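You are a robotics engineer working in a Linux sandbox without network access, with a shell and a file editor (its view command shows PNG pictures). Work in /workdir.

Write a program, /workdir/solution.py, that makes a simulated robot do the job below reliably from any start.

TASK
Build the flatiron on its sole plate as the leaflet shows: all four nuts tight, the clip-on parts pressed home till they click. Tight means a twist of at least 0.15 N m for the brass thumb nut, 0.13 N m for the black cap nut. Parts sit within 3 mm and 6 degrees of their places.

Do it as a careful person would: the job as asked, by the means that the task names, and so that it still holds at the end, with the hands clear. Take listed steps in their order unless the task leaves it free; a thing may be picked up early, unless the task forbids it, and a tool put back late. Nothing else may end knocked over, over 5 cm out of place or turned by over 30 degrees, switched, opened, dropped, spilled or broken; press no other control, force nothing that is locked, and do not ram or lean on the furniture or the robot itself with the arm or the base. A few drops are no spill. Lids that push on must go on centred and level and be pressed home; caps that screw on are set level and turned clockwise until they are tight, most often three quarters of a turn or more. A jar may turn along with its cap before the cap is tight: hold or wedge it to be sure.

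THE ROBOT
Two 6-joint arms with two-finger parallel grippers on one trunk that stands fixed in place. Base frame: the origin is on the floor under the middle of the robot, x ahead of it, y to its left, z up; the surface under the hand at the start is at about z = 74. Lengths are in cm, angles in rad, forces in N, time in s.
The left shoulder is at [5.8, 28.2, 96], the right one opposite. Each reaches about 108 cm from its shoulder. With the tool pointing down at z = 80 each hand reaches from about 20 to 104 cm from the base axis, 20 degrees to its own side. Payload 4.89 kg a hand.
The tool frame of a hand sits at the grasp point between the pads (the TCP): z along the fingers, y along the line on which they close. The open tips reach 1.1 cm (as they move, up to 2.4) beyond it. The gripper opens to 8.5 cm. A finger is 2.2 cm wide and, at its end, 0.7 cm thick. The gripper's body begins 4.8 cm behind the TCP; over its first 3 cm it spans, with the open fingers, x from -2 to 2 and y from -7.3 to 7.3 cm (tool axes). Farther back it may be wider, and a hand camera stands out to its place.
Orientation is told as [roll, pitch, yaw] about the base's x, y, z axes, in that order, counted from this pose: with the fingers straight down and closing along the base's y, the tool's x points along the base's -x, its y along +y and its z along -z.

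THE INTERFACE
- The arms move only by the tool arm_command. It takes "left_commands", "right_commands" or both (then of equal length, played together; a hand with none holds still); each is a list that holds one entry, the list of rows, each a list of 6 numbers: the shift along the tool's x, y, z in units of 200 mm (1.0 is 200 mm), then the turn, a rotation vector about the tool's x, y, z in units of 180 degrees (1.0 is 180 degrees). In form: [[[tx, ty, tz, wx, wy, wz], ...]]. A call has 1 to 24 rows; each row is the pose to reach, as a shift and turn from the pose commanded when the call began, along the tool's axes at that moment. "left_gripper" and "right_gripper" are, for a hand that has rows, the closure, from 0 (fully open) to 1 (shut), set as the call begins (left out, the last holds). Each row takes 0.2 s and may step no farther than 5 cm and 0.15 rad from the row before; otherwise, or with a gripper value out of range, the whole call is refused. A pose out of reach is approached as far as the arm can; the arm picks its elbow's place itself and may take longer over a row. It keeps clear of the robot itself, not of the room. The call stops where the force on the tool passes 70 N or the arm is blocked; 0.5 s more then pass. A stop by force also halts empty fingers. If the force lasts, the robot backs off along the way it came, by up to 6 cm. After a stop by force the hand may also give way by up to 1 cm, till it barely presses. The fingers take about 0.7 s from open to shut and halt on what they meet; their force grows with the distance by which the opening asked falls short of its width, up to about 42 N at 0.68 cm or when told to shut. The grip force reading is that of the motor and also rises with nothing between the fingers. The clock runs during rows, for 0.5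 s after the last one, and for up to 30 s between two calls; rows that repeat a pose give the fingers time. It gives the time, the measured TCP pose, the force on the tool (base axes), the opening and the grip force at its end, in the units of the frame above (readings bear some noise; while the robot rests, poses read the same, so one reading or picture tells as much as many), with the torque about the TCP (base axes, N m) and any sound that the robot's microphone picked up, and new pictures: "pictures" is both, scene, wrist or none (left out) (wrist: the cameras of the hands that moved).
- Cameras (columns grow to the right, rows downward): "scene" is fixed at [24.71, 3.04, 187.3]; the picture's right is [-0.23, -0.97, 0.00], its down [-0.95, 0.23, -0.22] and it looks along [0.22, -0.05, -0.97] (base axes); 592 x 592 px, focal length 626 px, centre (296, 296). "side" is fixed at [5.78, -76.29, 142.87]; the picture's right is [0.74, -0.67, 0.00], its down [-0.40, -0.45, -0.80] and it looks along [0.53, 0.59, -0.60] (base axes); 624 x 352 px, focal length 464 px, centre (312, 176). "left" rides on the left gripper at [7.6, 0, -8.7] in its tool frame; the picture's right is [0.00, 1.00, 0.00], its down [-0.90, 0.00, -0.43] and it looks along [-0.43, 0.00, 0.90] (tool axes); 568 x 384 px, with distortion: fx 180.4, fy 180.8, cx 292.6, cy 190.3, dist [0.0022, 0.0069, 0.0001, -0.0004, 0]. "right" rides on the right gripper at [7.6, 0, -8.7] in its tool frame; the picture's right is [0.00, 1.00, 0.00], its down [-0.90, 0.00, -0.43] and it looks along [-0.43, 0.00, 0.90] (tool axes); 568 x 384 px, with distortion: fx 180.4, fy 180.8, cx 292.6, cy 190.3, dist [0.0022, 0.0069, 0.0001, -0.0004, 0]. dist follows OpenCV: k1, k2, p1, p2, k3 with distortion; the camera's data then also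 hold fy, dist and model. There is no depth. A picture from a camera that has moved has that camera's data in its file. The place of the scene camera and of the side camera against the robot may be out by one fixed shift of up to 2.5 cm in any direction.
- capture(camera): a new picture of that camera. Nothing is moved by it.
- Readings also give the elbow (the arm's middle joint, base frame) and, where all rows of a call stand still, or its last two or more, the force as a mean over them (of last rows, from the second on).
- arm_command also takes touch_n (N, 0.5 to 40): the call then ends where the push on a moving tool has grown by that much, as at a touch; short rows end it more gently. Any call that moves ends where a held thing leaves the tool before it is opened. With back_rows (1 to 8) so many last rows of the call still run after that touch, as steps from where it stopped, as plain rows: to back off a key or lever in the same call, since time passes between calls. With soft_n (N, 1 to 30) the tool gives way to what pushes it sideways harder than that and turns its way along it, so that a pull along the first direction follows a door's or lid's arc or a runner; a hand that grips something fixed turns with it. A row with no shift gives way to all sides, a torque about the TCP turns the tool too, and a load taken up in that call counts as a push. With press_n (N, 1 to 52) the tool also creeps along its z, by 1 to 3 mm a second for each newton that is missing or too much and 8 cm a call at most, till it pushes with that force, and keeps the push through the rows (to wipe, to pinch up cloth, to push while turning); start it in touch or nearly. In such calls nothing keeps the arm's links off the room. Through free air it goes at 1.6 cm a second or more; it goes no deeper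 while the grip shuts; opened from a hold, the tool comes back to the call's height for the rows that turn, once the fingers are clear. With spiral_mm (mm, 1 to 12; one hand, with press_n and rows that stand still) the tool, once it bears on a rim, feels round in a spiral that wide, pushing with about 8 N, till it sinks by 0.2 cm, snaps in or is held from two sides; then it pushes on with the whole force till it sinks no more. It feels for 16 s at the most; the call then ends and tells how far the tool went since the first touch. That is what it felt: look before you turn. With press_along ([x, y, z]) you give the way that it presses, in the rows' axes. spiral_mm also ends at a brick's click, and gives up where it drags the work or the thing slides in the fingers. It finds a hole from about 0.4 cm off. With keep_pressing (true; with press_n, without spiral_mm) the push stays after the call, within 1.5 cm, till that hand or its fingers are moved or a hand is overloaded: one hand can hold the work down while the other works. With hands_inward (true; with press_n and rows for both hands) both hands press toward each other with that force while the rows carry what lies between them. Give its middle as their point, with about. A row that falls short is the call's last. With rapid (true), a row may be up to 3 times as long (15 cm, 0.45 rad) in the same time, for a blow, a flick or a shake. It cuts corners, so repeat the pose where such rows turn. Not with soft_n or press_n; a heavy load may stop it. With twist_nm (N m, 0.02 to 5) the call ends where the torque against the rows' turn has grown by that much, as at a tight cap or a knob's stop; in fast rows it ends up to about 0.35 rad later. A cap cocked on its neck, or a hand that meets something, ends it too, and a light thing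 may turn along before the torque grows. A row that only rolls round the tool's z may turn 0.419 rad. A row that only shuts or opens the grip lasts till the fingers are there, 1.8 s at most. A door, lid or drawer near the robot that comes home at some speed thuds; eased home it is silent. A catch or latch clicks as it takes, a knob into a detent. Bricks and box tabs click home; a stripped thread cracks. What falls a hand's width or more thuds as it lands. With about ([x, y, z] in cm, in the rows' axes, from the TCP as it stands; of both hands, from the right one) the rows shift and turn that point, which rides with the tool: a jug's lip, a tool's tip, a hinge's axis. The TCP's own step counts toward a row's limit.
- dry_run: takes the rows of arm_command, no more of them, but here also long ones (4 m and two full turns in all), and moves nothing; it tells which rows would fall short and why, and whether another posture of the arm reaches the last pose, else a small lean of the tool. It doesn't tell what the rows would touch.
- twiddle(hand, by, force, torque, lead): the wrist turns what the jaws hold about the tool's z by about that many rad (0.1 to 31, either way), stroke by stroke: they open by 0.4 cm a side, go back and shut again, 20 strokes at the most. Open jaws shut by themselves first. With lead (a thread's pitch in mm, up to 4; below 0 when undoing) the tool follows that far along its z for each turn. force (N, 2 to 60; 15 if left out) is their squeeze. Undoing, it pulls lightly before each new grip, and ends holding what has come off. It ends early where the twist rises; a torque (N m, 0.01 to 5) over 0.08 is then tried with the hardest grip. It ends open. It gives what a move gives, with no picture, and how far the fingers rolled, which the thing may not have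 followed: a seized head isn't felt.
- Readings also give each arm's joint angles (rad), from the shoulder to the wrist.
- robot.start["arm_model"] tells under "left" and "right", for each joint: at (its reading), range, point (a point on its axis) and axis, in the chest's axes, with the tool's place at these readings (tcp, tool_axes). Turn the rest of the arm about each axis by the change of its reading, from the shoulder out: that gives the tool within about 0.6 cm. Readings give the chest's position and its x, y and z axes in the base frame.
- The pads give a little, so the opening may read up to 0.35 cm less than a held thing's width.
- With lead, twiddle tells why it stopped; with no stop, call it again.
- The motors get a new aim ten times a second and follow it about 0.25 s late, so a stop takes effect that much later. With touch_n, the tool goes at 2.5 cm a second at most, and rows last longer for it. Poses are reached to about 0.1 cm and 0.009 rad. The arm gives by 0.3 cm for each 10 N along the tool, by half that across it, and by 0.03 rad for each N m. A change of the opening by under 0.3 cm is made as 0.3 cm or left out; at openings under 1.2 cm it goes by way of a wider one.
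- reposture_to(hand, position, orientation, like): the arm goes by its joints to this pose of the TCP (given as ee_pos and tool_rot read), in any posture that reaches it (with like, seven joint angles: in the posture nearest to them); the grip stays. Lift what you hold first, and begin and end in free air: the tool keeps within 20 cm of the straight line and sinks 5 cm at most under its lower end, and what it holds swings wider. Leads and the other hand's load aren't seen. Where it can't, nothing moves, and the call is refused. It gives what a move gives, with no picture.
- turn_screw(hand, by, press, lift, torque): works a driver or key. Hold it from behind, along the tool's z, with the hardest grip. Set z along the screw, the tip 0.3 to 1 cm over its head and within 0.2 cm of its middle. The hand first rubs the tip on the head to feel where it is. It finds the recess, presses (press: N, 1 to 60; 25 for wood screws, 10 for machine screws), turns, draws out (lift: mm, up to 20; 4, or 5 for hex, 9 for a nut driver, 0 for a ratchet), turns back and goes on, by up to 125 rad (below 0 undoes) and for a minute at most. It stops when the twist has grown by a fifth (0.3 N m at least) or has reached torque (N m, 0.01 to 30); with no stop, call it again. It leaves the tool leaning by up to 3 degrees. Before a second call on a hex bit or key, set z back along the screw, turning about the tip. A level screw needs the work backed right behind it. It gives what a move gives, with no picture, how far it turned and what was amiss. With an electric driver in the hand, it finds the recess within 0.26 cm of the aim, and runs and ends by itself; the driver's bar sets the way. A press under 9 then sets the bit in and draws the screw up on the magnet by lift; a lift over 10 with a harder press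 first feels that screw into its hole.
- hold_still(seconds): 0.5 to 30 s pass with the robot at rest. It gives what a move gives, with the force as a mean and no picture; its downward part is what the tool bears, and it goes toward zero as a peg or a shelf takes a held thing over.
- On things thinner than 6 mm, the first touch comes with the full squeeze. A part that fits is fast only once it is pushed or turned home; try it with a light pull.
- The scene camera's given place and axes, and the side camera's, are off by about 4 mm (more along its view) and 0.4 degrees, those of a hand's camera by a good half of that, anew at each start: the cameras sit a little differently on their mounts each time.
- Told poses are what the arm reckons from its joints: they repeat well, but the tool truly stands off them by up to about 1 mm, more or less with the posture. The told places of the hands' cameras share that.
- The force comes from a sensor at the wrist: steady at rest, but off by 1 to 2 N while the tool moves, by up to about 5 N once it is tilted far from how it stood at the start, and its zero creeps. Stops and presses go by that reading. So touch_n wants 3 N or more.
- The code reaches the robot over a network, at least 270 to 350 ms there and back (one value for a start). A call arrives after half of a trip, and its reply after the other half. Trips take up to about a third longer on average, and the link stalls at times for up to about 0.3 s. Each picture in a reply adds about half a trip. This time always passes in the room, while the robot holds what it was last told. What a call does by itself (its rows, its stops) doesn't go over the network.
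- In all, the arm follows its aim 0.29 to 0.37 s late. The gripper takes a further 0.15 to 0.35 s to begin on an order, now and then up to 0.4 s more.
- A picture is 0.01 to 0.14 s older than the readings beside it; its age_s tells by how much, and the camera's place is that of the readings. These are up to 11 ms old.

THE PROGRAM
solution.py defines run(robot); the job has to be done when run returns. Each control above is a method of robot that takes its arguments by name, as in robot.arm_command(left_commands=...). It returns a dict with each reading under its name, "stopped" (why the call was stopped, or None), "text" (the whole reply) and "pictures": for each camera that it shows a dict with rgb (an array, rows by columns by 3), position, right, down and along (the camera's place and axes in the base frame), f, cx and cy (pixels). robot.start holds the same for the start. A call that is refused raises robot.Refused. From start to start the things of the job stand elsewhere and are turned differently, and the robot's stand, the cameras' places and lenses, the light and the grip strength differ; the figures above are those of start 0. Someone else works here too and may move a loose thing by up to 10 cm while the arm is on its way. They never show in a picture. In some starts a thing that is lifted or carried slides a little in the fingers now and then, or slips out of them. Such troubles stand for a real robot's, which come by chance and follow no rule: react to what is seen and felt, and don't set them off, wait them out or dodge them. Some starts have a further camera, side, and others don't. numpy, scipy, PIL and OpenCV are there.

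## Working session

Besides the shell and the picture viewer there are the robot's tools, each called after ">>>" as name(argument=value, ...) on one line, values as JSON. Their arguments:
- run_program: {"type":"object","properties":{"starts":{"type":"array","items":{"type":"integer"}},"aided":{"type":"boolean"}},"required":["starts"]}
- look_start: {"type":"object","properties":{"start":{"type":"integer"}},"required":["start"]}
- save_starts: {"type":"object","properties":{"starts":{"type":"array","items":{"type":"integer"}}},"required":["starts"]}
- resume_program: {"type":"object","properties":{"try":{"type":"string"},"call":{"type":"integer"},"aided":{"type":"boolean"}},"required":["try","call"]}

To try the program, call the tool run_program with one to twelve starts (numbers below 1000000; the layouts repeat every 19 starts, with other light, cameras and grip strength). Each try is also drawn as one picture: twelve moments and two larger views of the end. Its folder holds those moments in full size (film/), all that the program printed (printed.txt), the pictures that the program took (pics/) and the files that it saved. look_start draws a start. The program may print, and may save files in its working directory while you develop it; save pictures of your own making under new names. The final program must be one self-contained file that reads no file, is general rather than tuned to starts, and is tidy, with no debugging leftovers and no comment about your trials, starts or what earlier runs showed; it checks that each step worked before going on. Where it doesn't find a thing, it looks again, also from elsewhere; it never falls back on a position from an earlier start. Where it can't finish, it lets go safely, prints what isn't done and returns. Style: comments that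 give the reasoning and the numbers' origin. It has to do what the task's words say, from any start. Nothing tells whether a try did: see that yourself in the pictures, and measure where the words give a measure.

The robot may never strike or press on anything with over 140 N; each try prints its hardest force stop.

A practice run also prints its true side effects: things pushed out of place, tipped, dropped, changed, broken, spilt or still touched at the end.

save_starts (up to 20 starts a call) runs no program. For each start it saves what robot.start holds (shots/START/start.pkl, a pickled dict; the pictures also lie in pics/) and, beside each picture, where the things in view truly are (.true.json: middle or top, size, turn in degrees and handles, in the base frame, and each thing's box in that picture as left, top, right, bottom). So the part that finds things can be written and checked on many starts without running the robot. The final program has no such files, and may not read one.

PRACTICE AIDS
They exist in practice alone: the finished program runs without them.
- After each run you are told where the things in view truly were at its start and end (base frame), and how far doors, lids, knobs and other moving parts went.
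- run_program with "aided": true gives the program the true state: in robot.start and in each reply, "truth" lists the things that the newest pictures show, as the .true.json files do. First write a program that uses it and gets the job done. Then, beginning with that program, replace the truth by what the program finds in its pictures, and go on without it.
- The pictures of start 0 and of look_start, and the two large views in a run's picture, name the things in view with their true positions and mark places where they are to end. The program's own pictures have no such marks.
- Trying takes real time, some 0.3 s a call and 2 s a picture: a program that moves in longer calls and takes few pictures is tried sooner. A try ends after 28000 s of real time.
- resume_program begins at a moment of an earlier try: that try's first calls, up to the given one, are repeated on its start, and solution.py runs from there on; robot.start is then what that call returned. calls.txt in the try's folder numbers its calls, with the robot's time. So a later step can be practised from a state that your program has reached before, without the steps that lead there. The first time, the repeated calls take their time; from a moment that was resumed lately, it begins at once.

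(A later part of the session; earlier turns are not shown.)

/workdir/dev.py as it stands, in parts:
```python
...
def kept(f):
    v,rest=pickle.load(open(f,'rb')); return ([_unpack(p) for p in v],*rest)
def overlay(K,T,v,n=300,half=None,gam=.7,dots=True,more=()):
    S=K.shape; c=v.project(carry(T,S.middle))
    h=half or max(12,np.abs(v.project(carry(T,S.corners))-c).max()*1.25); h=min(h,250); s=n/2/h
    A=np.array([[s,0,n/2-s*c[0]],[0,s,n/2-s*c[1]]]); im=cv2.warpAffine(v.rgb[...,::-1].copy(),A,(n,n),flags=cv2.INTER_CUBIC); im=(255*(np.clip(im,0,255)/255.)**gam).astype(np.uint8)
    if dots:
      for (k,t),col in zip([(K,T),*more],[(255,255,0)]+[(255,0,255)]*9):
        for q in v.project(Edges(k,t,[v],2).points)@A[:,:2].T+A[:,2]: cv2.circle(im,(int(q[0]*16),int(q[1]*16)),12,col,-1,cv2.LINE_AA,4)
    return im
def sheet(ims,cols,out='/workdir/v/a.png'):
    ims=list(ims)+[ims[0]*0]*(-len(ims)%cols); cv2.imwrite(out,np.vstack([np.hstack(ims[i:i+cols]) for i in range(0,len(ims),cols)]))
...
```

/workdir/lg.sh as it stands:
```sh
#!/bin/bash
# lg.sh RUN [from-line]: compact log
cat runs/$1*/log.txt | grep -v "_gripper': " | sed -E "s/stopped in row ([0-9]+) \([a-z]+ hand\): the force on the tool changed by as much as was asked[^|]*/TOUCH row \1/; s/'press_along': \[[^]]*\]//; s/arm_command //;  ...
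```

>>> run_program(starts=[114,115,116,117,118,119,120,122,123,125,131,132])

```text
start 114: the program ran to its end; ended at 2761 s after 1000 calls; force stops 0; side effects: none; picture: runs/021_start114/film.png
truly, at the start (base frame, cm): heating element middle [45.0, 26.3, 76.0], turned -90.0 degrees; insulating plate middle [55.5, 26.3, 76.0], turned -90.0 degrees; pressure plate middle [65.7, 34.9, 76.0], turned 166.0 degrees; steel cover middle [69.3, -37.6, 76.6], turned 49.0 degrees; handle deck middle [53.8, -32.4, 76.1], turned -90.0 degrees; brass thumb nut middle [39.2, -7.3, 75.4], turned 138.0 degrees; brass thumb nut middle [44.9, 11.7, 75.4], turned 41.0 degrees; thermal fuse middle [45.5, -0.5, 76.1], turned -90.0 degrees; terminal block middle [50.1, -4.5, 75.4], turned 25.0 degrees; thermostat middle [40.9, 15.8, 75.8], turned -178.0 degrees; black cap nut middle [71.4, 20.1, 75.7], turned -3.0 degrees; black cap nut middle [63.1, 8.4, 75.7], turned -90.0 degrees; heat dial middle [68.1, 13.0, 75.5], turned 52.0 degrees; iron handle middle [43.8, -38.5, 76.3], turned 145.0 degrees; heel rest middle [73.5, -19.1, 75.5], turned 0.0 degrees; cord guard middle [71.0, -1.6, 75.6], turned 85.0 degrees
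truly, at the end (base frame, cm): heating element middle [57.5, -2.7, 75.8], turned -90.0 degrees; insulating plate middle [57.6, -2.7, 76.2], turned -90.0 degrees; pressure plate middle [57.5, -2.8, 77.0], turned -90.0 degrees; steel cover middle [57.5, -3.9, 77.3], turned -89.0 degrees; handle deck middle [57.6, -3.4, 79.4], turned -90.0 degrees; terminal block middle [57.5, 3.8, 77.7], turned 90.0 degrees; thermostat middle [57.5, -2.8, 78.9], turned 90.0 degrees; black cap nut middle [57.5, 1.6, 80.6], turned -20.0 degrees; black cap nut middle [57.6, -7.2, 80.6], turned 172.0 degrees; heat dial middle [57.5, -2.8, 80.5], turned -88.0 degrees; iron handle middle [57.6, -1.9, 82.6], turned -90.0 degrees; heel rest middle [57.5, 5.8, 82.4], turned -90.0 degrees; cord guard middle [57.6, 3.9, 87.1], turned 37.0 degrees; pilot lamp lens middle [57.6, -9.2, 86.0], turned -76.0 degrees; brown mailer right front ear middle [42.7, 72.1, 74.1], turned to -0.0 degrees (shut 90.0, open 0.0); brown mailer right inner wall middle [51.5, 62.9, 74.1], turned to 0.0 degrees (shut 90.0, open 0.0)
truly, parts that move: brown mailer right front ear turns from 90 (shut) to 0 (open) degrees: -0 at the start, -0 to -0 on the way, -0 at the end; brown mailer right inner wall turns from 90 (shut) to 0 (open) degrees: 0 at the start, 0 to 0 on the way, 0 at the end
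the thermostat is not where it was; starting over with the thermostat
the cover sits askew in the fingers; lining up again
the cover sits askew in the fingers; lining up again
the cover sits askew in the fingers; starting over with the cover
the cover slipped out of the fingers; starting over with the cover
the flatiron is built

start 115: the program ran to its end; ended at 2608 s after 952 calls; force stops 0; side effects: none; picture: runs/021_start115/film.png
truly, at the start (base frame, cm): heating element middle [45.0, 26.3, 76.0], turned -90.0 degrees; insulating plate middle [55.5, 26.3, 76.0], turned -90.0 degrees; pressure plate middle [57.3, 15.3, 75.5], turned 54.0 degrees; steel cover middle [69.8, -27.4, 76.6], turned 92.0 degrees; handle deck middle [53.8, -32.4, 76.1], turned -90.0 degrees; brass thumb nut middle [48.3, -0.3, 75.4], turned 177.0 degrees; brass thumb nut middle [41.5, -4.0, 75.4], turned -115.0 degrees; thermal fuse middle [45.5, -0.5, 76.1], turned -90.0 degrees; terminal block middle [41.0, 10.9, 75.4], turned 161.0 degrees; thermostat middle [46.8, -16.4, 75.8], turned 177.0 degrees; black cap nut middle [70.0, 18.2, 75.7], turned 108.0 degrees; black cap nut middle [65.4, -10.4, 75.7], turned 93.0 degrees; heat dial middle [47.6, -7.0, 75.5], turned -17.0 degrees; iron handle middle [38.3, -34.4, 76.3], turned 87.0 degrees; heel rest middle [71.5, -11.1, 75.6], turned 169.0 degrees; cord guard middle [53.1, -16.8, 75.6], turned -77.0 degrees
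truly, at the end (base frame, cm): heating element middle [57.6, -2.8, 75.8], turned -90.0 degrees; insulating plate middle [57.6, -2.9, 76.2], turned -90.0 degrees; pressure plate middle [57.5, -2.8, 77.0], turned -90.0 degrees; steel cover middle [57.5, -4.1, 77.3], turned -90.0 degrees; handle deck middle [57.5, -3.6, 79.4], turned -90.0 degrees; brass thumb nut middle [57.6, 1.5, 77.5], turned 158.0 degrees; brass thumb nut middle [57.6, -7.3, 77.5], turned -158.0 degrees; thermal fuse middle [55.4, -0.9, 77.4], turned -90.0 degrees; terminal block middle [57.6, 3.8, 77.7], turned -90.0 degrees; thermostat middle [57.5, -2.8, 78.9], turned 90.0 degrees; black cap nut middle [57.6, -7.3, 80.6], turned 29.0 degrees; black cap nut middle [57.6, 1.5, 80.6], turned 175.0 degrees; heat dial middle [57.5, -2.8, 80.6], turned -90.0 degrees; iron handle middle [57.5, -2.1, 82.6], turned -90.0 degrees; heel rest middle [57.5, 5.6, 82.4], turned -90.0 degrees; cord guard middle [57.5, 3.7, 87.1], turned 173.0 degrees
the thermostat is not where it was; starting over with the thermostat
the deck slipped out of the fingers; starting over with the deck
the cap nut is not where it was; starting over with the cap nut
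the flatiron is built

start 116: the program ran to its end; ended at 639 s after 248 calls; force stops 0; side effects: none; picture: runs/021_start116/film.png
truly, at the start (base frame, cm): heating element middle [40.0, 16.3, 76.0], turned -90.0 degrees; insulating plate middle [50.5, 16.3, 76.0], turned -90.0 degrees; pressure plate middle [37.2, 7.0, 75.9], turned -54.0 degrees; steel cover middle [60.8, -42.9, 76.6], turned -90.0 degrees; handle deck middle [48.8, -42.4, 76.1], turned -90.0 degrees; brass thumb nut middle [32.6, -24.1, 75.0], turned 97.0 degrees; brass thumb nut middle [57.4, 7.3, 75.4], turned 31.0 degrees; thermal fuse middle [40.5, -10.5, 76.1], turned -90.0 degrees; terminal block middle [50.9, -26.9, 75.4], turned 169.0 degrees; thermostat middle [60.9, -14.4, 75.8], turned -158.0 degrees; black cap nut middle [37.5, -4.4, 75.7], turned 40.0 degrees; black cap nut middle [60.6, -1.8, 75.7], turned -179.0 degrees; heat dial middle [58.1, 16.9, 75.5], turned -113.0 degrees; iron handle middle [39.5, -36.1, 76.3], turned 98.0 degrees; heel rest middle [63.4, -30.1, 75.6], turned -93.0 degrees; cord guard middle [31.9, -39.9, 74.7], turned 42.0 degrees
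truly, at the end (base frame, cm): heating element middle [52.4, -12.6, 75.8], turned -90.0 degrees; insulating plate middle [52.5, -12.6, 76.2], turned -90.0 degrees; pressure plate middle [52.4, -12.6, 77.0], turned -90.0 degrees; steel cover middle [60.8, -42.9, 76.6], turned -90.0 degrees; handle deck middle [48.8, -42.4, 76.1], turned -90.0 degrees; brass thumb nut middle [32.6, -24.1, 75.0], turned 97.0 degrees; brass thumb nut middle [52.5, -17.0, 77.5], turned -18.0 degrees; thermal fuse middle [40.5, -10.5, 76.1], turned -90.0 degrees; terminal block middle [50.9, -26.9, 75.4], turned -24.0 degrees; thermostat middle [60.9, -14.4, 75.8], turned -158.0 degrees; black cap nut middle [37.5, -4.4, 75.7], turned 40.0 degrees; black cap nut middle [60.6, -1.8, 75.7], turned -179.0 degrees; heat dial middle [58.1, 16.9, 75.5], turned -113.0 degrees; iron handle middle [39.5, -36.1, 76.3], turned 98.0 degrees; heel rest middle [63.4, -30.1, 75.6], turned -88.0 degrees; cord guard middle [31.9, -39.9, 74.7], turned 42.0 degrees
the left arm fell short; starting over with the brass nut
the left arm fell short; starting over with the brass nut
the left arm fell short; starting over with the brass nut
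the left arm fell short; starting over with the brass nut
the left arm fell short; starting over with the brass nut
the left arm fell short; starting over with the brass nut
the left arm fell short
the left arm fell short
the left arm fell short
not fitted: brass nut, terminal block, fuse, thermostat, cover, deck, cap nut, cap nut, dial, handle, lamp, heel rest, cord guard

start 117: the program ran to its end; ended at 2366 s after 833 calls; force stops 0; side effects: none; picture: runs/021_start117/film.png
truly, at the start (base frame, cm): heating element middle [60.0, 16.3, 76.0], turned -90.0 degrees; insulating plate middle [70.5, 16.3, 76.0], turned -90.0 degrees; pressure plate middle [83.1, 21.5, 76.4], turned -143.0 degrees; steel cover middle [85.2, -42.9, 76.6], turned -70.0 degrees; handle deck middle [68.8, -42.4, 76.1], turned -90.0 degrees; brass thumb nut middle [54.8, -13.8, 75.4], turned 24.0 degrees; brass thumb nut middle [56.6, -5.6, 75.4], turned 178.0 degrees; thermal fuse middle [60.5, -10.5, 76.1], turned -90.0 degrees; terminal block middle [62.4, -47.8, 75.4], turned 23.0 degrees; thermostat middle [67.6, 4.5, 75.8], turned -64.0 degrees; black cap nut middle [75.8, 3.1, 75.7], turned 128.0 degrees; black cap nut middle [68.0, -28.8, 75.7], turned -178.0 degrees; heat dial middle [88.4, -4.3, 75.4], turned 156.0 degrees; iron handle middle [54.0, -43.6, 76.3], turned -82.0 degrees; heel rest middle [72.5, -0.1, 75.6], turned 91.0 degrees; cord guard middle [62.6, -21.5, 75.6], turned -179.0 degrees
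truly, at the end (base frame, cm): heating element middle [72.6, -12.8, 75.8], turned -90.0 degrees; insulating plate middle [72.6, -12.7, 76.2], turned -90.0 degrees; pressure plate middle [72.5, -12.8, 77.0], turned -90.0 degrees; steel cover middle [72.6, -13.9, 77.3], turned -90.0 degrees; handle deck middle [72.6, -13.4, 79.4], turned -90.0 degrees; brass thumb nut middle [72.6, -17.2, 77.5], turned -3.0 degrees; brass thumb nut middle [72.6, -8.4, 77.5], turned 166.0 degrees; thermal fuse middle [70.4, -10.8, 77.4], turned -90.0 degrees; terminal block middle [72.5, -6.1, 77.7], turned -90.0 degrees; thermostat middle [72.5, -12.7, 78.9], turned 90.0 degrees; black cap nut middle [72.6, -17.2, 80.6], turned 116.0 degrees; black cap nut middle [72.6, -8.4, 80.6], turned 169.0 degrees; heat dial middle [72.5, -12.7, 80.5], turned -91.0 degrees; iron handle middle [72.6, -11.8, 82.6], turned -90.0 degrees; heel rest middle [72.6, -4.1, 82.4], turned -90.0 degrees; cord guard middle [72.6, -6.0, 87.1], turned -128.0 degrees
the flatiron is built

start 118: the program ran to its end; ended at 1481 s after 551 calls; force stops 0; side effects: di cover is still touched; picture: runs/021_start118/film.png
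truly, at the start (base frame, cm): heating element middle [55.0, 16.3, 76.0], turned -90.0 degrees; insulating plate middle [65.5, 16.3, 76.0], turned -90.0 degrees; pressure plate middle [79.4, 12.3, 76.4], turned 143.0 degrees; steel cover middle [80.6, -46.9, 76.6], turned -160.0 degrees; handle deck middle [63.8, -42.4, 76.1], turned -90.0 degrees; brass thumb nut middle [51.6, -5.1, 75.4], turned -5.0 degrees; brass thumb nut middle [49.4, -31.4, 75.4], turned -96.0 degrees; thermal fuse middle [55.5, -10.5, 76.1], turned -90.0 degrees; terminal block middle [50.2, -39.6, 75.4], turned -120.0 degrees; thermostat middle [78.9, -21.0, 75.8], turned 39.0 degrees; black cap nut middle [82.3, 2.0, 75.7], turned -26.0 degrees; black cap nut middle [50.5, -19.3, 75.7], turned 125.0 degrees; heat dial middle [71.4, -28.2, 75.5], turned -98.0 degrees; iron handle middle [60.7, -37.1, 77.3], turned -94.0 degrees; heel rest middle [78.1, -34.0, 75.6], turned -78.0 degrees; cord guard middle [55.4, -5.8, 75.6], turned -96.0 degrees
truly, at the end (base frame, cm): heating element middle [67.5, -12.9, 75.8], turned -90.0 degrees; insulating plate middle [67.5, -12.8, 76.2], turned -90.0 degrees; pressure plate middle [67.5, -12.9, 77.0], turned -90.0 degrees; steel cover middle [62.1, -43.0, 131.4], turned -160.0 degrees; handle deck middle [63.8, -42.4, 76.1], turned -90.0 degrees; brass thumb nut middle [67.5, -17.2, 77.5], turned 7.0 degrees; brass thumb nut middle [67.6, -8.4, 77.5], turned -100.0 degrees; thermal fuse middle [65.3, -10.8, 77.4], turned -90.0 degrees; terminal block middle [67.5, -6.2, 77.7], turned -90.0 degrees; thermostat middle [67.5, -12.9, 78.9], turned 90.0 degrees; black cap nut middle [82.3, 2.0, 75.7], turned -26.0 degrees; black cap nut middle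 [50.5, -19.3, 75.7], turned 125.0 degrees; heat dial middle [71.4, -28.2, 75.5], turned -98.0 degrees; iron handle middle [60.8, -37.1, 77.3], turned -94.0 degrees; heel rest middle [78.1, -34.0, 75.6], turned -79.0 degrees; cord guard middle [55.4, -5.8, 75.6], turned -96.0 degrees
the cover sits askew in the fingers; lining up again
the cover sits askew in the fingers; lining up again
the cover sits askew in the fingers; starting over with the cover
there is no room to put the cover down; starting over with the cover
there is no room to put the cover down; starting over with the cover
there is no room to put the cover down; starting over with the cover
there is no room to put the cover down; starting over with the cover
there is no room to put the cover down; starting over with the cover
there is no room to put the cover down
there is no room to put the cover down
there is no room to put the cover down
not fitted: cover, deck, cap nut, cap nut, dial, handle, lamp, heel rest, cord guard

start 119: the program ran to its end; ended at 2877 s after 1107 calls; force stops 1, the hardest at 70 N; side effects: none; picture: runs/021_start119/film.png
truly, at the start (base frame, cm): heating element middle [50.0, 26.3, 76.0], turned -90.0 degrees; insulating plate middle [60.5, 26.3, 76.0], turned -90.0 degrees; pressure plate middle [75.4, 15.5, 75.5], turned 136.0 degrees; steel cover middle [76.8, -36.3, 76.6], turned -28.0 degrees; handle deck middle [58.8, -32.4, 76.1], turned -90.0 degrees; brass thumb nut middle [45.8, -15.8, 75.4], turned 29.0 degrees; brass thumb nut middle [64.1, 11.3, 75.4], turned 38.0 degrees; thermal fuse middle [50.5, -0.5, 76.1], turned -90.0 degrees; terminal block middle [43.2, -24.9, 75.2], turned -180.0 degrees; thermostat middle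 [50.4, 11.1, 75.8], turned 70.0 degrees; black cap nut middle [58.4, 37.5, 75.7], turned 142.0 degrees; black cap nut middle [56.1, 16.4, 75.7], turned -87.0 degrees; heat dial middle [43.6, 5.7, 75.4], turned -120.0 degrees; iron handle middle [48.0, -39.4, 76.3], turned -94.0 degrees; heel rest middle [66.7, -17.9, 75.6], turned -96.0 degrees; cord guard middle [75.1, 4.5, 75.6], turned 173.0 degrees
truly, at the end (base frame, cm): heating element middle [62.7, -3.1, 75.8], turned -90.0 degrees; insulating plate middle [62.7, -3.1, 76.2], turned -90.0 degrees; pressure plate middle [62.7, -3.1, 77.0], turned -90.0 degrees; steel cover middle [62.7, -4.4, 77.3], turned -90.0 degrees; handle deck middle [62.7, -3.9, 79.4], turned -90.0 degrees; brass thumb nut middle [62.7, 1.2, 77.5], turned -2.0 degrees; terminal block middle [62.7, 3.5, 77.7], turned -90.0 degrees; thermostat middle [61.2, -3.2, 77.9], turned 90.0 degrees; black cap nut middle [62.7, -7.6, 80.6], turned -176.0 degrees; black cap nut middle [62.7, 1.2, 80.6], turned -26.0 degrees; heat dial middle [61.9, -2.5, 80.4], turned -84.0 degrees; iron handle middle [49.9, -37.2, 76.3], turned -94.0 degrees; heel rest middle [66.9, -18.1, 75.6], turned -99.0 degrees; cord guard middle [75.6, 3.8, 75.6], turned -174.0 degrees; pilot lamp lens middle [54.1, 2.9, 75.6], turned 55.0 degrees; neck label reel middle [51.0, 51.5, 74.8], turned -90.0 degrees
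the pressure plate slipped out of the fingers; starting over with the pressure plate
the dial is not home; starting over with the dial
the dial is not home; starting over with the dial
the dial is not home; starting over with the dial
the dial is not home; starting over with the dial
the dial is not home; starting over with the dial
the dial is not home; starting over with the dial
not fitted: dial, handle, lamp, heel rest, cord guard

start 120: the program ran to its end; ended at 2338 s after 822 calls; force stops 0; side effects: none; picture: runs/021_start120/film.png
truly, at the start (base frame, cm): heating element middle [55.0, 26.3, 76.0], turned -90.0 degrees; insulating plate middle [65.5, 26.3, 76.0], turned -90.0 degrees; pressure plate middle [80.2, 33.3, 76.4], turned 35.0 degrees; steel cover middle [78.9, -36.1, 76.6], turned -180.0 degrees; handle deck middle [63.8, -32.4, 76.1], turned -90.0 degrees; brass thumb nut middle [68.5, 16.1, 75.4], turned 162.0 degrees; brass thumb nut middle [77.0, 15.5, 75.4], turned -101.0 degrees; thermal fuse middle [55.5, -0.5, 76.1], turned -90.0 degrees; terminal block middle [59.1, 8.5, 75.4], turned 17.0 degrees; thermostat middle [48.7, -22.5, 75.3], turned 121.0 degrees; black cap nut middle [78.5, 20.5, 75.7], turned -118.0 degrees; black cap nut middle [69.0, -17.1, 75.7], turned 41.0 degrees; heat dial middle [48.6, 0.8, 75.4], turned -158.0 degrees; iron handle middle [53.1, -39.7, 76.3], turned -176.0 degrees; heel rest middle [80.3, -0.1, 75.6], turned 140.0 degrees; cord guard middle [64.5, 13.5, 75.6], turned 100.0 degrees
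truly, at the end (base frame, cm): heating element middle [67.5, -2.8, 75.8], turned -90.0 degrees; insulating plate middle [67.5, -2.9, 76.2], turned -90.0 degrees; pressure plate middle [67.5, -2.8, 77.0], turned -90.0 degrees; steel cover middle [67.5, -4.0, 77.3], turned -89.0 degrees; handle deck middle [67.6, -3.5, 79.4], turned -90.0 degrees; brass thumb nut middle [67.5, -7.2, 77.5], turned 111.0 degrees; brass thumb nut middle [67.5, 1.6, 77.5], turned -115.0 degrees; terminal block middle [67.5, 3.8, 77.7], turned 90.0 degrees; thermostat middle [67.5, -2.8, 78.9], turned 90.0 degrees; black cap nut middle [67.5, 1.6, 80.6], turned -69.0 degrees; black cap nut middle [67.5, -7.2, 80.6], turned 138.0 degrees; heat dial middle [67.5, -2.8, 80.5], turned -90.0 degrees; iron handle middle [67.6, -1.9, 82.6], turned -90.0 degrees; heel rest middle [67.5, 5.8, 82.4], turned -90.0 degrees; cord guard middle [67.5, 3.8, 87.1], turned -7.0 degrees; pilot lamp lens middle [67.6, -9.3, 86.0], turned 168.0 degrees
the flatiron is built

start 122: the program ran to its end; ended at 1315 s after 500 calls; force stops 0; side effects: none; picture: runs/021_start122/film.png
truly, at the start (base frame, cm): heating element middle [50.0, 21.3, 76.0], turned -90.0 degrees; insulating plate middle [60.5, 21.3, 76.0], turned -90.0 degrees; pressure plate middle [74.6, 30.4, 76.1], turned 67.0 degrees; steel cover middle [70.8, -37.9, 76.6], turned -90.0 degrees; handle deck middle [58.8, -37.4, 76.1], turned -90.0 degrees; brass thumb nut middle [43.2, 19.8, 75.0], turned 155.0 degrees; brass thumb nut middle [46.7, -12.7, 75.4], turned 144.0 degrees; thermal fuse middle [50.5, -5.5, 76.1], turned -90.0 degrees; terminal block middle [41.8, -4.6, 74.5], turned 180.0 degrees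; thermostat middle [43.9, -23.7, 75.2], turned 87.0 degrees; black cap nut middle [77.4, 3.5, 75.7], turned 149.0 degrees; black cap nut middle [44.7, -17.3, 75.7], turned 122.0 degrees; heat dial middle [53.2, 1.6, 75.5], turned -165.0 degrees; iron handle middle [46.9, -34.5, 76.3], turned -47.0 degrees; heel rest middle [75.5, -18.3, 75.6], turned 113.0 degrees; cord guard middle [69.5, 15.4, 75.6], turned -117.0 degrees
truly, at the end (base frame, cm): heating element middle [62.5, -7.7, 75.8], turned -91.0 degrees; insulating plate middle [62.5, -7.7, 76.2], turned -91.0 degrees; pressure plate middle [62.5, -7.8, 77.0], turned -90.0 degrees; steel cover middle [70.8, -37.9, 76.6], turned -90.0 degrees; handle deck middle [58.8, -37.4, 76.1], turned -90.0 degrees; brass thumb nut middle [62.4, -12.1, 77.5], turned 150.0 degrees; brass thumb nut middle [62.5, -3.3, 77.5], turned 124.0 degrees; thermal fuse middle [50.5, -5.5, 76.1], turned -90.0 degrees; terminal block middle [41.8, -4.6, 74.5], turned 180.0 degrees; thermostat middle [43.8, -23.7, 75.2], turned 87.0 degrees; black cap nut middle [77.4, 3.5, 75.7], turned 149.0 degrees; black cap nut middle [44.7, -17.3, 75.7], turned 122.0 degrees; heat dial middle [53.2, 1.6, 75.5], turned -165.0 degrees; iron handle middle [46.9, -34.5, 76.3], turned -46.0 degrees; heel rest middle [75.5, -18.3, 75.6], turned 116.0 degrees; cord guard middle [69.5, 15.4, 75.6], turned -117.0 degrees
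the left arm fell short; starting over with the terminal block
the left arm fell short; starting over with the terminal block
the left arm fell short; starting over with the terminal block
the left arm fell short; starting over with the terminal block
the left arm fell short; starting over with the terminal block
the left arm fell short; starting over with the terminal block
not fitted: terminal block, fuse, thermostat, cover, deck, cap nut, cap nut, dial, handle, lamp, heel rest, cord guard

start 123: the program ran to its end; ended at 3912 s after 758 calls; force stops 0; side effects: none; picture: runs/021_start123/film.png
truly, at the start (base frame, cm): heating element middle [50.0, 36.3, 76.0], turned -90.0 degrees; insulating plate middle [60.5, 36.3, 76.0], turned -90.0 degrees; pressure plate middle [76.9, 38.1, 75.9], turned -37.0 degrees; steel cover middle [79.0, -26.6, 76.6], turned 10.0 degrees; handle deck middle [58.8, -22.4, 76.1], turned -90.0 degrees; brass thumb nut middle [70.1, 24.0, 75.4], turned -75.0 degrees; brass thumb nut middle [79.2, 3.5, 75.0], turned 92.0 degrees; thermal fuse middle [50.5, 9.5, 76.1], turned -90.0 degrees; terminal block middle [54.2, 13.2, 75.4], turned 13.0 degrees; thermostat middle [62.2, 21.5, 75.8], turned 165.0 degrees; black cap nut middle [55.5, 21.5, 75.7], turned 58.0 degrees; black cap nut middle [68.0, -7.0, 75.7], turned 15.0 degrees; heat dial middle [73.8, 14.2, 75.5], turned 113.0 degrees; iron handle middle [46.3, -19.8, 76.3], turned 112.0 degrees; heel rest middle [58.1, -8.2, 75.6], turned 19.0 degrees; cord guard middle [53.9, 2.6, 75.6], turned -154.0 degrees
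truly, at the end (base frame, cm): heating element middle [62.5, 7.3, 75.8], turned -90.0 degrees; insulating plate middle [62.5, 7.3, 76.2], turned -90.0 degrees; pressure plate middle [62.5, 7.3, 77.0], turned -90.0 degrees; steel cover middle [79.0, -26.6, 76.6], turned 10.0 degrees; handle deck middle [58.8, -22.4, 76.1], turned -90.0 degrees; brass thumb nut middle [62.5, 2.8, 77.5], turned -86.0 degrees; brass thumb nut middle [62.5, 11.6, 77.5], turned -80.0 degrees; thermal fuse middle [50.5, 9.5, 76.1], turned -90.0 degrees; terminal block middle [54.2, 13.2, 75.4], turned -27.0 degrees; thermostat middle [62.2, 21.5, 75.8], turned 165.0 degrees; black cap nut middle [55.5, 21.5, 75.7], turned 58.0 degrees; black cap nut middle [68.0, -7.0, 75.7], turned 15.0 degrees; heat dial middle [73.8, 14.2, 75.5], turned 113.0 degrees; iron handle middle [46.3, -19.8, 76.3], turned 112.0 degrees; heel rest middle [58.1, -8.2, 75.6], turned 19.0 degrees; cord guard middle [53.9, 2.6, 75.6], turned -154.0 degrees
the brass nut is not home; starting over with the brass nut
the brass nut is not home; starting over with the brass nut
the brass nut is not home; starting over with the brass nut
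the brass nut is not home; starting over with the brass nut
the brass nut is not home; starting over with the brass nut
the brass nut is not home; starting over with the brass nut
not fitted: brass nut, terminal block, fuse, thermostat, cover, deck, cap nut, cap nut, dial, handle, lamp, heel rest, cord guard

start 125: the program ran to its end; ended at 4051 s after 725 calls; force stops 0; side effects: none; picture: runs/021_start125/film.png
truly, at the start (base frame, cm): heating element middle [40.0, 31.3, 76.0], turned -90.0 degrees; insulating plate middle [50.5, 31.3, 76.0], turned -90.0 degrees; pressure plate middle [60.7, 21.2, 76.0], turned -102.0 degrees; steel cover middle [62.5, -31.6, 76.6], turned 76.0 degrees; handle deck middle [48.8, -27.4, 76.1], turned -90.0 degrees; brass thumb nut middle [32.7, -1.5, 75.0], turned -98.0 degrees; brass thumb nut middle [50.5, -13.4, 75.4], turned -81.0 degrees; thermal fuse middle [40.5, 4.5, 76.1], turned -90.0 degrees; terminal block middle [55.0, -15.8, 75.4], turned 5.0 degrees; thermostat middle [61.8, -6.0, 75.8], turned 101.0 degrees; black cap nut middle [69.1, 4.9, 75.2], turned -139.0 degrees; black cap nut middle [52.4, 15.4, 75.7], turned 80.0 degrees; heat dial middle [61.9, 9.0, 75.5], turned -32.0 degrees; iron handle middle [39.5, -26.7, 78.5], turned -90.0 degrees; heel rest middle [64.7, -18.5, 75.6], turned -84.0 degrees; cord guard middle [69.1, 20.1, 75.2], turned 43.0 degrees
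truly, at the end (base frame, cm): heating element middle [52.5, 2.2, 75.8], turned -90.0 degrees; insulating plate middle [52.5, 2.1, 76.2], turned -90.0 degrees; pressure plate middle [52.4, 2.2, 77.0], turned -90.0 degrees; steel cover middle [62.5, -31.6, 76.6], turned 76.0 degrees; handle deck middle [48.8, -27.4, 76.1], turned -90.0 degrees; brass thumb nut middle [52.4, 6.6, 77.5], turned -170.0 degrees; brass thumb nut middle [52.5, -2.2, 77.5], turned -64.0 degrees; thermal fuse middle [40.5, 4.5, 76.1], turned -90.0 degrees; terminal block middle [55.0, -15.8, 75.4], turned -27.0 degrees; thermostat middle [61.8, -6.0, 75.8], turned 101.0 degrees; black cap nut middle [69.2, 4.9, 75.0], turned -147.0 degrees; black cap nut middle [52.4, 15.4, 75.7], turned 80.0 degrees; heat dial middle [61.9, 9.0, 75.5], turned -32.0 degrees; iron handle middle [39.5, -26.7, 78.5], turned -90.0 degrees; heel rest middle [64.7, -18.5, 75.6], turned -86.0 degrees; cord guard middle [69.6, 20.2, 75.1], turned 47.0 degrees
the brass nut is not home; starting over with the brass nut
the brass nut is not home; starting over with the brass nut
the brass nut is not home; starting over with the brass nut
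the brass nut is not home; starting over with the brass nut
the brass nut is not home; starting over with the brass nut
the brass nut is not home; starting over with the brass nut
not fitted: brass nut, terminal block, fuse, thermostat, cover, deck, cap nut, cap nut, dial, handle, lamp, heel rest, cord guard

start 131: the program ran to its end; ended at 2588 s after 916 calls; force stops 0; side effects: none; picture: runs/021_start131/film.png
truly, at the start (base frame, cm): heating element middle [55.0, 26.3, 76.0], turned -90.0 degrees; insulating plate middle [65.5, 26.3, 76.0], turned -90.0 degrees; pressure plate middle [75.5, 26.8, 76.0], turned 40.0 degrees; steel cover middle [84.9, -38.6, 76.4], turned -54.0 degrees; handle deck middle [63.8, -32.4, 76.1], turned -90.0 degrees; brass thumb nut middle [76.2, 14.4, 75.4], turned -178.0 degrees; brass thumb nut middle [55.6, -5.9, 75.4], turned -50.0 degrees; thermal fuse middle [55.5, -0.5, 76.1], turned -90.0 degrees; terminal block middle [58.4, -20.6, 75.4], turned 19.0 degrees; thermostat middle [64.0, -16.7, 75.8], turned -94.0 degrees; black cap nut middle [70.9, 36.8, 75.7], turned -58.0 degrees; black cap nut middle [77.6, 8.4, 75.7], turned 83.0 degrees; heat dial middle [63.4, 11.6, 75.5], turned 162.0 degrees; iron handle middle [54.5, -31.7, 78.5], turned -90.0 degrees; heel rest middle [77.9, -3.3, 75.6], turned -171.0 degrees; cord guard middle [58.7, -25.3, 75.6], turned 26.0 degrees
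truly, at the end (base frame, cm): heating element middle [67.6, -2.8, 75.8], turned -91.0 degrees; insulating plate middle [67.6, -2.8, 76.2], turned -91.0 degrees; pressure plate middle [67.6, -2.7, 77.0], turned -91.0 degrees; steel cover middle [67.6, -3.9, 77.3], turned -90.0 degrees; handle deck middle [67.6, -3.5, 79.4], turned -90.0 degrees; brass thumb nut middle [67.6, 1.7, 77.5], turned 164.0 degrees; brass thumb nut middle [67.5, -7.1, 77.5], turned -55.0 degrees; thermostat middle [67.5, -2.7, 79.0], turned -92.0 degrees; black cap nut middle [67.6, 1.7, 80.6], turned -143.0 degrees; black cap nut middle [67.5, -7.1, 80.6], turned 24.0 degrees; heat dial middle [67.5, -2.7, 80.7], turned -91.0 degrees; iron handle middle [67.6, -1.9, 82.6], turned -90.0 degrees; heel rest middle [67.7, 5.8, 82.4], turned 90.0 degrees; cord guard middle [67.7, 3.8, 87.1], turned 178.0 degrees; pilot lamp lens middle [67.6, -9.3, 86.0], turned -108.0 degrees; brown mailer right front ear middle [52.7, 72.1, 74.1], turned to -0.0 degrees (shut 90.0, open 0.0)
truly, parts that move: brown mailer right front ear turns from 90 (shut) to 0 (open) degrees: -0 at the start, -0 to -0 on the way, -0 at the end
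the heel rest is not where it was; starting over with the heel rest
the right arm fell short; starting over with the heel rest
the flatiron is built

start 132: the program ran to its end; ended at 2564 s after 940 calls; force stops 0; side effects: none; picture: runs/021_start132/film.png
truly, at the start (base frame, cm): heating element middle [50.0, 21.3, 76.0], turned -90.0 degrees; insulating plate middle [60.5, 21.3, 76.0], turned -90.0 degrees; pressure plate middle [75.3, 10.1, 75.5], turned -113.0 degrees; steel cover middle [76.3, -42.2, 76.6], turned 44.0 degrees; handle deck middle [58.8, -37.4, 76.1], turned -90.0 degrees; brass thumb nut middle [55.2, 10.7, 75.4], turned -132.0 degrees; brass thumb nut middle [77.6, -16.6, 75.4], turned 48.0 degrees; thermal fuse middle [50.5, -5.5, 76.1], turned -90.0 degrees; terminal block middle [52.8, -12.1, 75.4], turned 4.0 degrees; thermostat middle [43.6, -23.3, 75.1], turned 68.0 degrees; black cap nut middle [54.3, -2.3, 75.7], turned 177.0 degrees; black cap nut middle [41.2, -15.6, 74.8], turned 57.0 degrees; heat dial middle [77.8, -26.9, 75.5], turned 113.0 degrees; iron handle middle [49.5, -36.7, 78.5], turned -90.0 degrees; heel rest middle [70.1, -23.5, 75.6], turned -59.0 degrees; cord guard middle [44.9, -28.4, 75.6], turned -110.0 degrees
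truly, at the end (base frame, cm): heating element middle [62.5, -7.7, 75.8], turned -90.0 degrees; insulating plate middle [62.6, -7.6, 76.2], turned -90.0 degrees; pressure plate middle [62.5, -7.6, 77.0], turned -90.0 degrees; steel cover middle [62.6, -8.9, 77.3], turned -90.0 degrees; handle deck middle [62.6, -8.3, 79.4], turned -90.0 degrees; brass thumb nut middle [62.6, -3.2, 77.5], turned -150.0 degrees; brass thumb nut middle [62.5, -12.0, 77.5], turned 41.0 degrees; thermal fuse middle [60.4, -5.7, 77.4], turned -90.0 degrees; terminal block middle [62.5, -1.0, 77.7], turned 90.0 degrees; thermostat middle [62.5, -7.7, 78.9], turned 90.0 degrees; black cap nut middle [62.5, -12.0, 80.6], turned 85.0 degrees; black cap nut middle [62.6, -3.2, 80.6], turned -77.0 degrees; heat dial middle [62.5, -7.7, 80.5], turned -89.0 degrees; iron handle middle [62.6, -6.8, 82.6], turned -90.0 degrees; heel rest middle [62.5, 0.9, 82.4], turned 90.0 degrees; cord guard middle [44.9, -28.4, 75.6], turned -110.0 degrees
the thermostat is not where it was; starting over with the thermostat
the left arm fell short; starting over with the cord guard
the left arm fell short; starting over with the cord guard
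the left arm fell short; starting over with the cord guard
the left arm fell short; starting over with the cord guard
the left arm fell short; starting over with the cord guard
the left arm fell short; starting over with the cord guard
the left arm fell short
the left arm fell short
the left arm fell short
not fitted: cord guard
```

```bash
cd /workdir
for r in 116 122 132 131; do echo == $r; ./lg.sh 021_start$r | grep -B4 -m2 'TROUBLE the .* fell' | cut -c1-420; done
```

```text
== 116
  [208 574s] twiddle {'by': 12.0, 'lead': 0.8, 'torque': 0.22499999999999998} -> [52.54, -17.06, 80.05] w=3.13 F=[-0.8, 0.2, -0.6] M=[-0.01, -0.12, 0.01] fingers rolled: 0.017 | strokes: 2 | stopped: the twist at the wrist rose to the torque asked for
[215 585s] PLACED brass nut 0.663 0.681 [-0.121  0.144 -0.   ] 0.000 other [-0.115  0.151 -0.036]
[222 599s] inspect brass nut 0.822 was 0.622 moved 0.071 [ 32.552 -24.114  75.071] tilt 90.000
  [224 608s] {} -> [25.65, -24.69, 83.01] w=3.51 F=[-0.2, 0.3, -0.4] M=[-0.03, -0.01, 0.01] left hand out of reach, approached as far as the arm can: row 10 (row 10: the arm would meet the other arm; short by 1.7 cm and 0.017 rad)
[224 608s] TROUBLE the left arm fell short
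  [227 612s] {} -> [25.74, -24.66, 84.0] w=4.13 F=[-0.3, 0.0, -1.0] M=[0.01, -0.05, 0.01] left hand out of reach, approached as far as the arm can: row 2 (row 2: the arm would meet the other arm; short by 1.0 cm and 0.0 rad)
[227 612s] TROUBLE the left arm fell short
== 122
[272 842s] resync [-0.006 -0.091  0.149] 0.005
[276 848s] inspect terminal block 0.504 was 0.453 moved 0.060 [41.661 -4.575 74.53 ] tilt 90.000
[276 848s] plan left relocate 0.688 0.969 lean [1.03, 0.3]
  [280 858s] {} -> [37.11, -4.11, 80.77] w=4.83 F=[-0.2, 1.9, 0.1] M=[-0.16, -0.02, -0.22] left hand out of reach, approached as far as the arm can: row 6 (row 6: the arm would meet the robot's body; short by 2.6 cm and 0.0 rad)
[280 858s] TROUBLE the left arm fell short
--
[312 909s] survey 0.449 [60.876 -8.56 ] [('deck', 0.92), ('cover', 0.51), ('handle', 0.56), ('fuse', 0.77), ('thermostat', 0.64), ('cap nut', 0.71), ('cap nut', 0.64), ('dial', 0.98), ('lamp', 0.65), ('heel rest', 0.65), ('cord guard', 0.6), ('terminal block', 0.53)]
[319 936s] inspect terminal block 0.541 was 0.529 moved 0.078 [41.68  -4.591 74.53 ] tilt 90.000
[319 936s] plan left relocate 0.688 0.966 lean [1.03, 0.3]
  [323 946s] {} -> [37.11, -4.09, 80.77] w=4.83 F=[0.3, 1.8, 0.6] M=[-0.15, 0.08, -0.23] left hand out of reach, approached as far as the arm can: row 6 (row 6: the arm would meet the robot's body; short by 2.6 cm and 0.0 rad)
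[323 946s] TROUBLE the left arm fell short
== 132
[869 2436s] inspect cord guard 0.750 was 0.797 moved 0.093 [ 44.98  -28.419  75.565] tilt 97.448
[869 2436s] plan left relocate 0.736 0.820 lean [1.07, 0.51]
  [872 2445s] {} -> [39.07, -25.12, 82.53] w=3.0 F=[-2.3, 1.4, 0.0] M=[-0.19, -0.27, -0.13] left hand out of reach, approached as far as the arm can: row 2 (row 2: the arm would meet the other arm; short by 0.2 cm and 0.105 rad)
  [873 2446s] {} -> [39.07, -25.12, 82.52] w=3.0 F=[-2.2, 1.3, -0.1] M=[-0.19, -0.26, -0.13] left hand out of reach, approached as far as the arm can: row 1 (row 1: the arm would meet the other arm; short by 0.5 cm and 0.332 rad)
[873 2446s] TROUBLE the left arm fell short
--
[915 2526s] resync [ 0.185  0.007 -0.08 ] 0.002
[917 2529s] inspect cord guard 0.753 was 0.842 moved 0.085 [ 44.981 -28.43   75.598] tilt 97.448
[917 2529s] plan left relocate 0.202 1.268 lean [0.62, 1.08]
  [919 2536s] {} -> [42.05, -27.97, 82.08] w=3.0 F=[-2.7, 1.6, 0.1] M=[-0.21, -0.3, -0.15] left hand out of reach, approached as far as the arm can: row 7 (row 7: the arm would meet the other arm; short by 0.4 cm and 0.07 rad)
[919 2536s] TROUBLE the left arm fell short
== 131
[763 2261s] hover heel rest 0.537 [-0.016  0.    -0.   ]
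  [764 2264s] {'touch_n': 5.0} -> [79.46, -0.79, 77.37] w=6.79 F=[-1.2, 0.6, 1.2] M=[-0.09, -0.2, -0.04] 
[767 2270s] held heel rest 0.328 0.585 shift [-0.05   0.001 -0.026] turn [-0.     0.013  0.002]
  [768 2273s] {} -> [72.63, 0.74, 91.54] w=5.39 F=[0.2, 0.3, 0.3] M=[0.03, 0.0, -0.01] right hand out of reach, approached as far as the arm can: row 10 (row 10: joint 3 at its end (1 is at the shoulder); short by 1.2 cm and 0.105 rad)
[769 2275s] TROUBLE the right arm fell short
```

```bash
cd /workdir; for d in runs/021_*; do echo $d $(stat -c %y $d/log.txt | cut -c12-19) $(tail -1 $d/log.txt | cut -c1-20); done; ls -la --time-style=full-iso runs/021_start125/film.png; grep -h -o "the arm would meet [a-z' ]*\|joint [0-9] at its end\|out of reach[^(]*(row [0-9]*: [a-z ]*" runs/021_*/log.txt | sed -E 's/[0-9]+ ?\(row [0-9]+//' | sort | uniq -c; for r in 123 125; do echo == $r; ./lg.sh 021_start$r | grep -B22 -m1 'TROUBLE' | cut -c1-300; done
```

```text
runs/021_start114 06:05:45 [1000 2760s] resync
runs/021_start115 05:54:34 [950 2603s] ar
runs/021_start116 04:21:24 [248 639s] arm
runs/021_start117 05:49:43 [831 2361s] ar
runs/021_start118 04:54:49 [518 1417s] TROUBLE
runs/021_start119 06:20:00 [1107 2877s] a
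runs/021_start120 05:48:37 [822 2338s] resync [
runs/021_start122 04:45:06 [496 1308s] ar
runs/021_start123 06:47:11 [754 3905s] ar
runs/021_start125 07:25:17 [721 4044s] ar
runs/021_start131 05:59:25 [914 2583s] ar
runs/021_start132 05:54:13 [940 2564s] ar
-rw-r--r-- 1 agent agent 1103436 1970-01-01 00:00:00.000000000 +0000 runs/021_start125/film.png
      5 out of reach, approached as far as the arm can: row : joint 
     19 out of reach, approached as far as the arm can: row : the arm would meet the other arm
      6 out of reach, approached as far as the arm can: row : the arm would meet the robot
== 123
[244 648s] hover brass nut 0.556 [-0.191 -0.    -0.   ]
  [245 650s] {'touch_n': 5.0} -> [73.06, 4.41, 77.53] w=3.52 F=[-2.0, -0.8, 1.1] M=[-0.11, -0.13, -0.1] 
[248 656s] held brass nut 0.251 0.636 shift [-0.013 -0.001  0.164] turn [0.    0.105 0.   ]
  [251 666s] {'touch_n': 5.0} -> [72.6, 3.0, 77.92] w=2.04 F=[-0.4, -0.1, -0.8] M=[0.03, -0.08, 0.04] 
[260 682s] inspect brass nut 1.048 was 0.871 moved 0.517 [72.306  3.32  75.441] tilt 0.000
[260 682s] plan right fit 0.002 0.033 lean [0.0, 0.0]
[263 687s] hover brass nut 1.022 [-0.027 -0.002 -0.   ]
  [264 690s] {'touch_n': 5.0} -> [72.28, 3.36, 77.64] w=3.52 F=[-0.3, -0.3, -0.3] M=[0.03, -0.04, -0.01] 
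[267 695s] held brass nut 1.076 1.095 shift [ 0.     0.008 -0.002] turn [ 0.002 -0.006  0.   ]
[271 702s] parent sole plate 0.804 [62.512  7.259 75.537] [-0.01  -0.03  -0.094] -1.582
[273 706s] held brass nut 0.985 1.002 shift [-0.009  0.002  0.03 ] turn [ 0.    -0.003  0.   ]
  [277 716s] {'touch_n': 5.0} -> [62.56, 11.65, 79.81] w=2.16 F=[-0.7, -0.1, 0.5] M=[0.03, -0.11, -0.02] TOUCH row 24
[277 716s] lowered [-0.003  0.007  0.095]
  [282 763s] twiddle {'by': 12.0, 'lead': 0.8, 'torque': 0.22499999999999998} -> [62.54, 11.7, 80.13] w=3.25 F=[-0.5, -0.5, -0.5] M=[0.06, -0.07, 0.0] fingers rolled: 12.008 | strokes: 5
  [285 812s] twiddle {'by': 12.0, 'lead': 0.8, 'torque': 0.22499999999999998} -> [62.59, 11.66, 80.07] w=3.25 F=[-0.8, 0.3, -0.4] M=[-0.05, -0.1, -0.01] fingers rolled: 12.008 | strokes: 5
  [288 860s] twiddle {'by': 12.0, 'lead': 0.8, 'torque': 0.22499999999999998} -> [62.56, 11.66, 80.09] w=3.25 F=[-0.5, -0.5, -0.8] M=[0.09, -0.07, -0.02] fingers rolled: 12.008 | strokes: 5
  [293 911s] twiddle {'by': 12.0, 'lead': 0.8, 'torque': 0.22499999999999998} -> [62.57, 11.65, 80.06] w=3.25 F=[-0.1, 0.0, -1.2] M=[-0.01, -0.01, 0.0] fingers rolled: 12.008 | strokes: 5
  [298 962s] twiddle {'by': 12.0, 'lead': 0.8, 'torque': 0.22499999999999998} -> [62.5, 11.75, 80.08] w=3.25 F=[-0.9, -0.6, -0.7] M=[0.07, -0.14, 0.0] fingers rolled: 12.008 | strokes: 5
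  [303 1013s] twiddle {'by': 12.0, 'lead': 0.8, 'torque': 0.22499999999999998} -> [62.51, 11.67, 79.99] w=3.25 F=[-0.4, -0.9, -0.8] M=[0.14, -0.07, 0.01] fingers rolled: 12.008 | strokes: 5
  [308 1063s] twiddle {'by': 12.0, 'lead': 0.8, 'torque': 0.22499999999999998} -> [62.61, 11.74, 80.04] w=3.25 F=[-0.1, -0.1, -0.9] M=[0.04, -0.02, 0.0] fingers rolled: 12.008 | strokes: 5
  [311 1112s] twiddle {'by': 12.0, 'lead': 0.8, 'torque': 0.22499999999999998} -> [62.57, 11.69, 80.0] w=3.25 F=[0.1, -0.4, -0.7] M=[0.05, 0.0, 0.01] fingers rolled: 12.008 | strokes: 5
  [316 1162s] twiddle {'by': 12.0, 'lead': 0.8, 'torque': 0.22499999999999998} -> [62.55, 11.58, 80.02] w=3.25 F=[-0.7, 0.0, -1.3] M=[0.01, -0.12, -0.02] fingers rolled: 12.008 | strokes: 5
[319 1168s] TROUBLE the brass nut is not home
== 125
[222 603s] hover brass nut 0.878 [ 0.019 -0.047 -0.   ]
  [223 606s] {'touch_n': 5.0} -> [34.0, -1.52, 76.93] w=3.25 F=[1.7, 0.9, -1.8] M=[-0.09, 0.29, 0.13] 
[226 611s] held brass nut 0.844 0.891 shift [-0.002  0.001 -0.022] turn [ 0.001  0.006 -0.   ]
  [228 620s] {'touch_n': 5.0} -> [36.98, -0.43, 77.59] w=2.03 F=[-0.1, 0.2, 2.0] M=[-0.05, 0.01, -0.02] 
[237 635s] inspect brass nut 0.974 was 0.937 moved 0.357 [37.821  0.379 75.443] tilt 0.000
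[237 635s] plan right fit 0.048 0.014 lean [0.0, 0.0]
[240 640s] hover brass nut 0.964 [-0.03  -0.005 -0.   ]
  [241 644s] {'touch_n': 5.0} -> [37.8, 0.43, 77.64] w=3.59 F=[0.0, 0.6, -0.2] M=[-0.1, 0.0, 0.0] 
[244 649s] held brass nut 0.926 0.992 shift [-0.003 -0.001  0.037] turn [-0.     0.011  0.   ]
[248 658s] parent sole plate 0.807 [52.482  2.299 75.563] [-0.035 -0.006  0.012] -1.570
[250 661s] held brass nut 1.148 1.151 shift [-0.012  0.001  0.024] turn [ 0.    -0.002 -0.   ]
  [254 671s] {'touch_n': 5.0} -> [52.49, 6.73, 79.8] w=2.03 F=[-0.6, -0.5, 3.3] M=[0.01, -0.04, 0.02] 
[254 671s] lowered [0.026 0.046 0.04 ]
  [259 719s] twiddle {'by': 12.0, 'lead': 0.8, 'torque': 0.22499999999999998} -> [52.42, 6.81, 80.07] w=3.12 F=[-0.3, -0.3, -0.4] M=[0.03, -0.06, 0.0] fingers rolled: 12.008 | strokes: 5
  [264 771s] twiddle {'by': 12.0, 'lead': 0.8, 'torque': 0.22499999999999998} -> [52.54, 6.83, 80.07] w=3.25 F=[0.2, -0.5, -0.1] M=[0.07, -0.01, 0.01] fingers rolled: 12.008 | strokes: 5
  [268 822s] twiddle {'by': 12.0, 'lead': 0.8, 'torque': 0.22499999999999998} -> [52.5, 6.77, 80.02] w=3.25 F=[0.2, -0.3, -0.5] M=[0.03, 0.0, 0.01] fingers rolled: 12.008 | strokes: 5
  [273 874s] twiddle {'by': 12.0, 'lead': 0.8, 'torque': 0.22499999999999998} -> [52.38, 6.68, 80.03] w=3.25 F=[0.0, -0.4, -0.4] M=[0.04, -0.02, 0.01] fingers rolled: 12.008 | strokes: 5
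  [278 925s] twiddle {'by': 12.0, 'lead': 0.8, 'torque': 0.22499999999999998} -> [52.45, 6.82, 79.94] w=3.25 F=[0.2, -0.2, -0.5] M=[0.01, 0.01, 0.01] fingers rolled: 12.008 | strokes: 5
  [283 977s] twiddle {'by': 12.0, 'lead': 0.8, 'torque': 0.22499999999999998} -> [52.46, 6.7, 80.08] w=3.25 F=[0.0, -0.5, -0.3] M=[0.05, -0.01, 0.03] fingers rolled: 12.008 | strokes: 5
  [288 1029s] twiddle {'by': 12.0, 'lead': 0.8, 'torque': 0.22499999999999998} -> [52.48, 6.78, 80.06] w=3.25 F=[0.1, -0.3, -0.2] M=[0.02, 0.0, 0.02] fingers rolled: 12.008 | strokes: 5
  [293 1080s] twiddle {'by': 12.0, 'lead': 0.8, 'torque': 0.22499999999999998} -> [52.52, 6.75, 80.07] w=3.25 F=[0.3, -0.4, -0.5] M=[0.05, 0.01, 0.02] fingers rolled: 12.008 | strokes: 5
  [298 1132s] twiddle {'by': 12.0, 'lead': 0.8, 'torque': 0.22499999999999998} -> [52.53, 6.75, 79.91] w=3.25 F=[0.6, -0.5, -0.6] M=[0.06, 0.07, 0.02] fingers rolled: 12.008 | strokes: 5
[301 1138s] TROUBLE the brass nut is not home
```

```bash
cd /workdir; ls runs/021_start123 | grep brass | head -14; ls runs/021_start125 | grep brass | head -14; cat > t34.py <<'E'
from dev import *
ims=[]
for run in ('123','125'):
    fs=sorted(glob.glob(f'runs/021_start{run}/k*inspect_brass*'))[:3]
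    for f in fs:
        views,t,T0=kept(f)[:3]
        for v in views[:3]:
            im=overlay(t.kind,t.T,v,260,half=26,dots=False); cv2.putText(im,run+' '+os.path.basename(f)[1:5],(2,12),0,.4,(0,255,0),1); ims.append(im)
a=[ims[i*3+j+9*r] for i in range(3) for r in range(2) for j in range(3)]
sheet(a,6)
E
python t34.py
```

```text
k0166_inspect_brass_nut.pkl
k0169_hover_brass_nut.pkl
k0173_held_brass_nut.pkl
k0179_held_brass_nut.pkl
k0216_placed_brass_nut.pkl
k0223_inspect_brass_nut.pkl
k0226_hover_brass_nut.pkl
k0230_held_brass_nut.pkl
k0241_inspect_brass_nut.pkl
k0244_hover_brass_nut.pkl
k0248_held_brass_nut.pkl
k0260_inspect_brass_nut.pkl
k0263_hover_brass_nut.pkl
k0267_held_brass_nut.pkl
k0166_inspect_brass_nut.pkl
k0169_hover_brass_nut.pkl
k0173_held_brass_nut.pkl
k0179_held_brass_nut.pkl
k0212_placed_brass_nut.pkl
k0218_inspect_brass_nut.pkl
k0222_hover_brass_nut.pkl
k0226_held_brass_nut.pkl
k0237_inspect_brass_nut.pkl
k0240_hover_brass_nut.pkl
k0244_held_brass_nut.pkl
k0250_held_brass_nut.pkl
k0338_placed_brass_nut.pkl
k0423_placed_brass_nut.pkl
```

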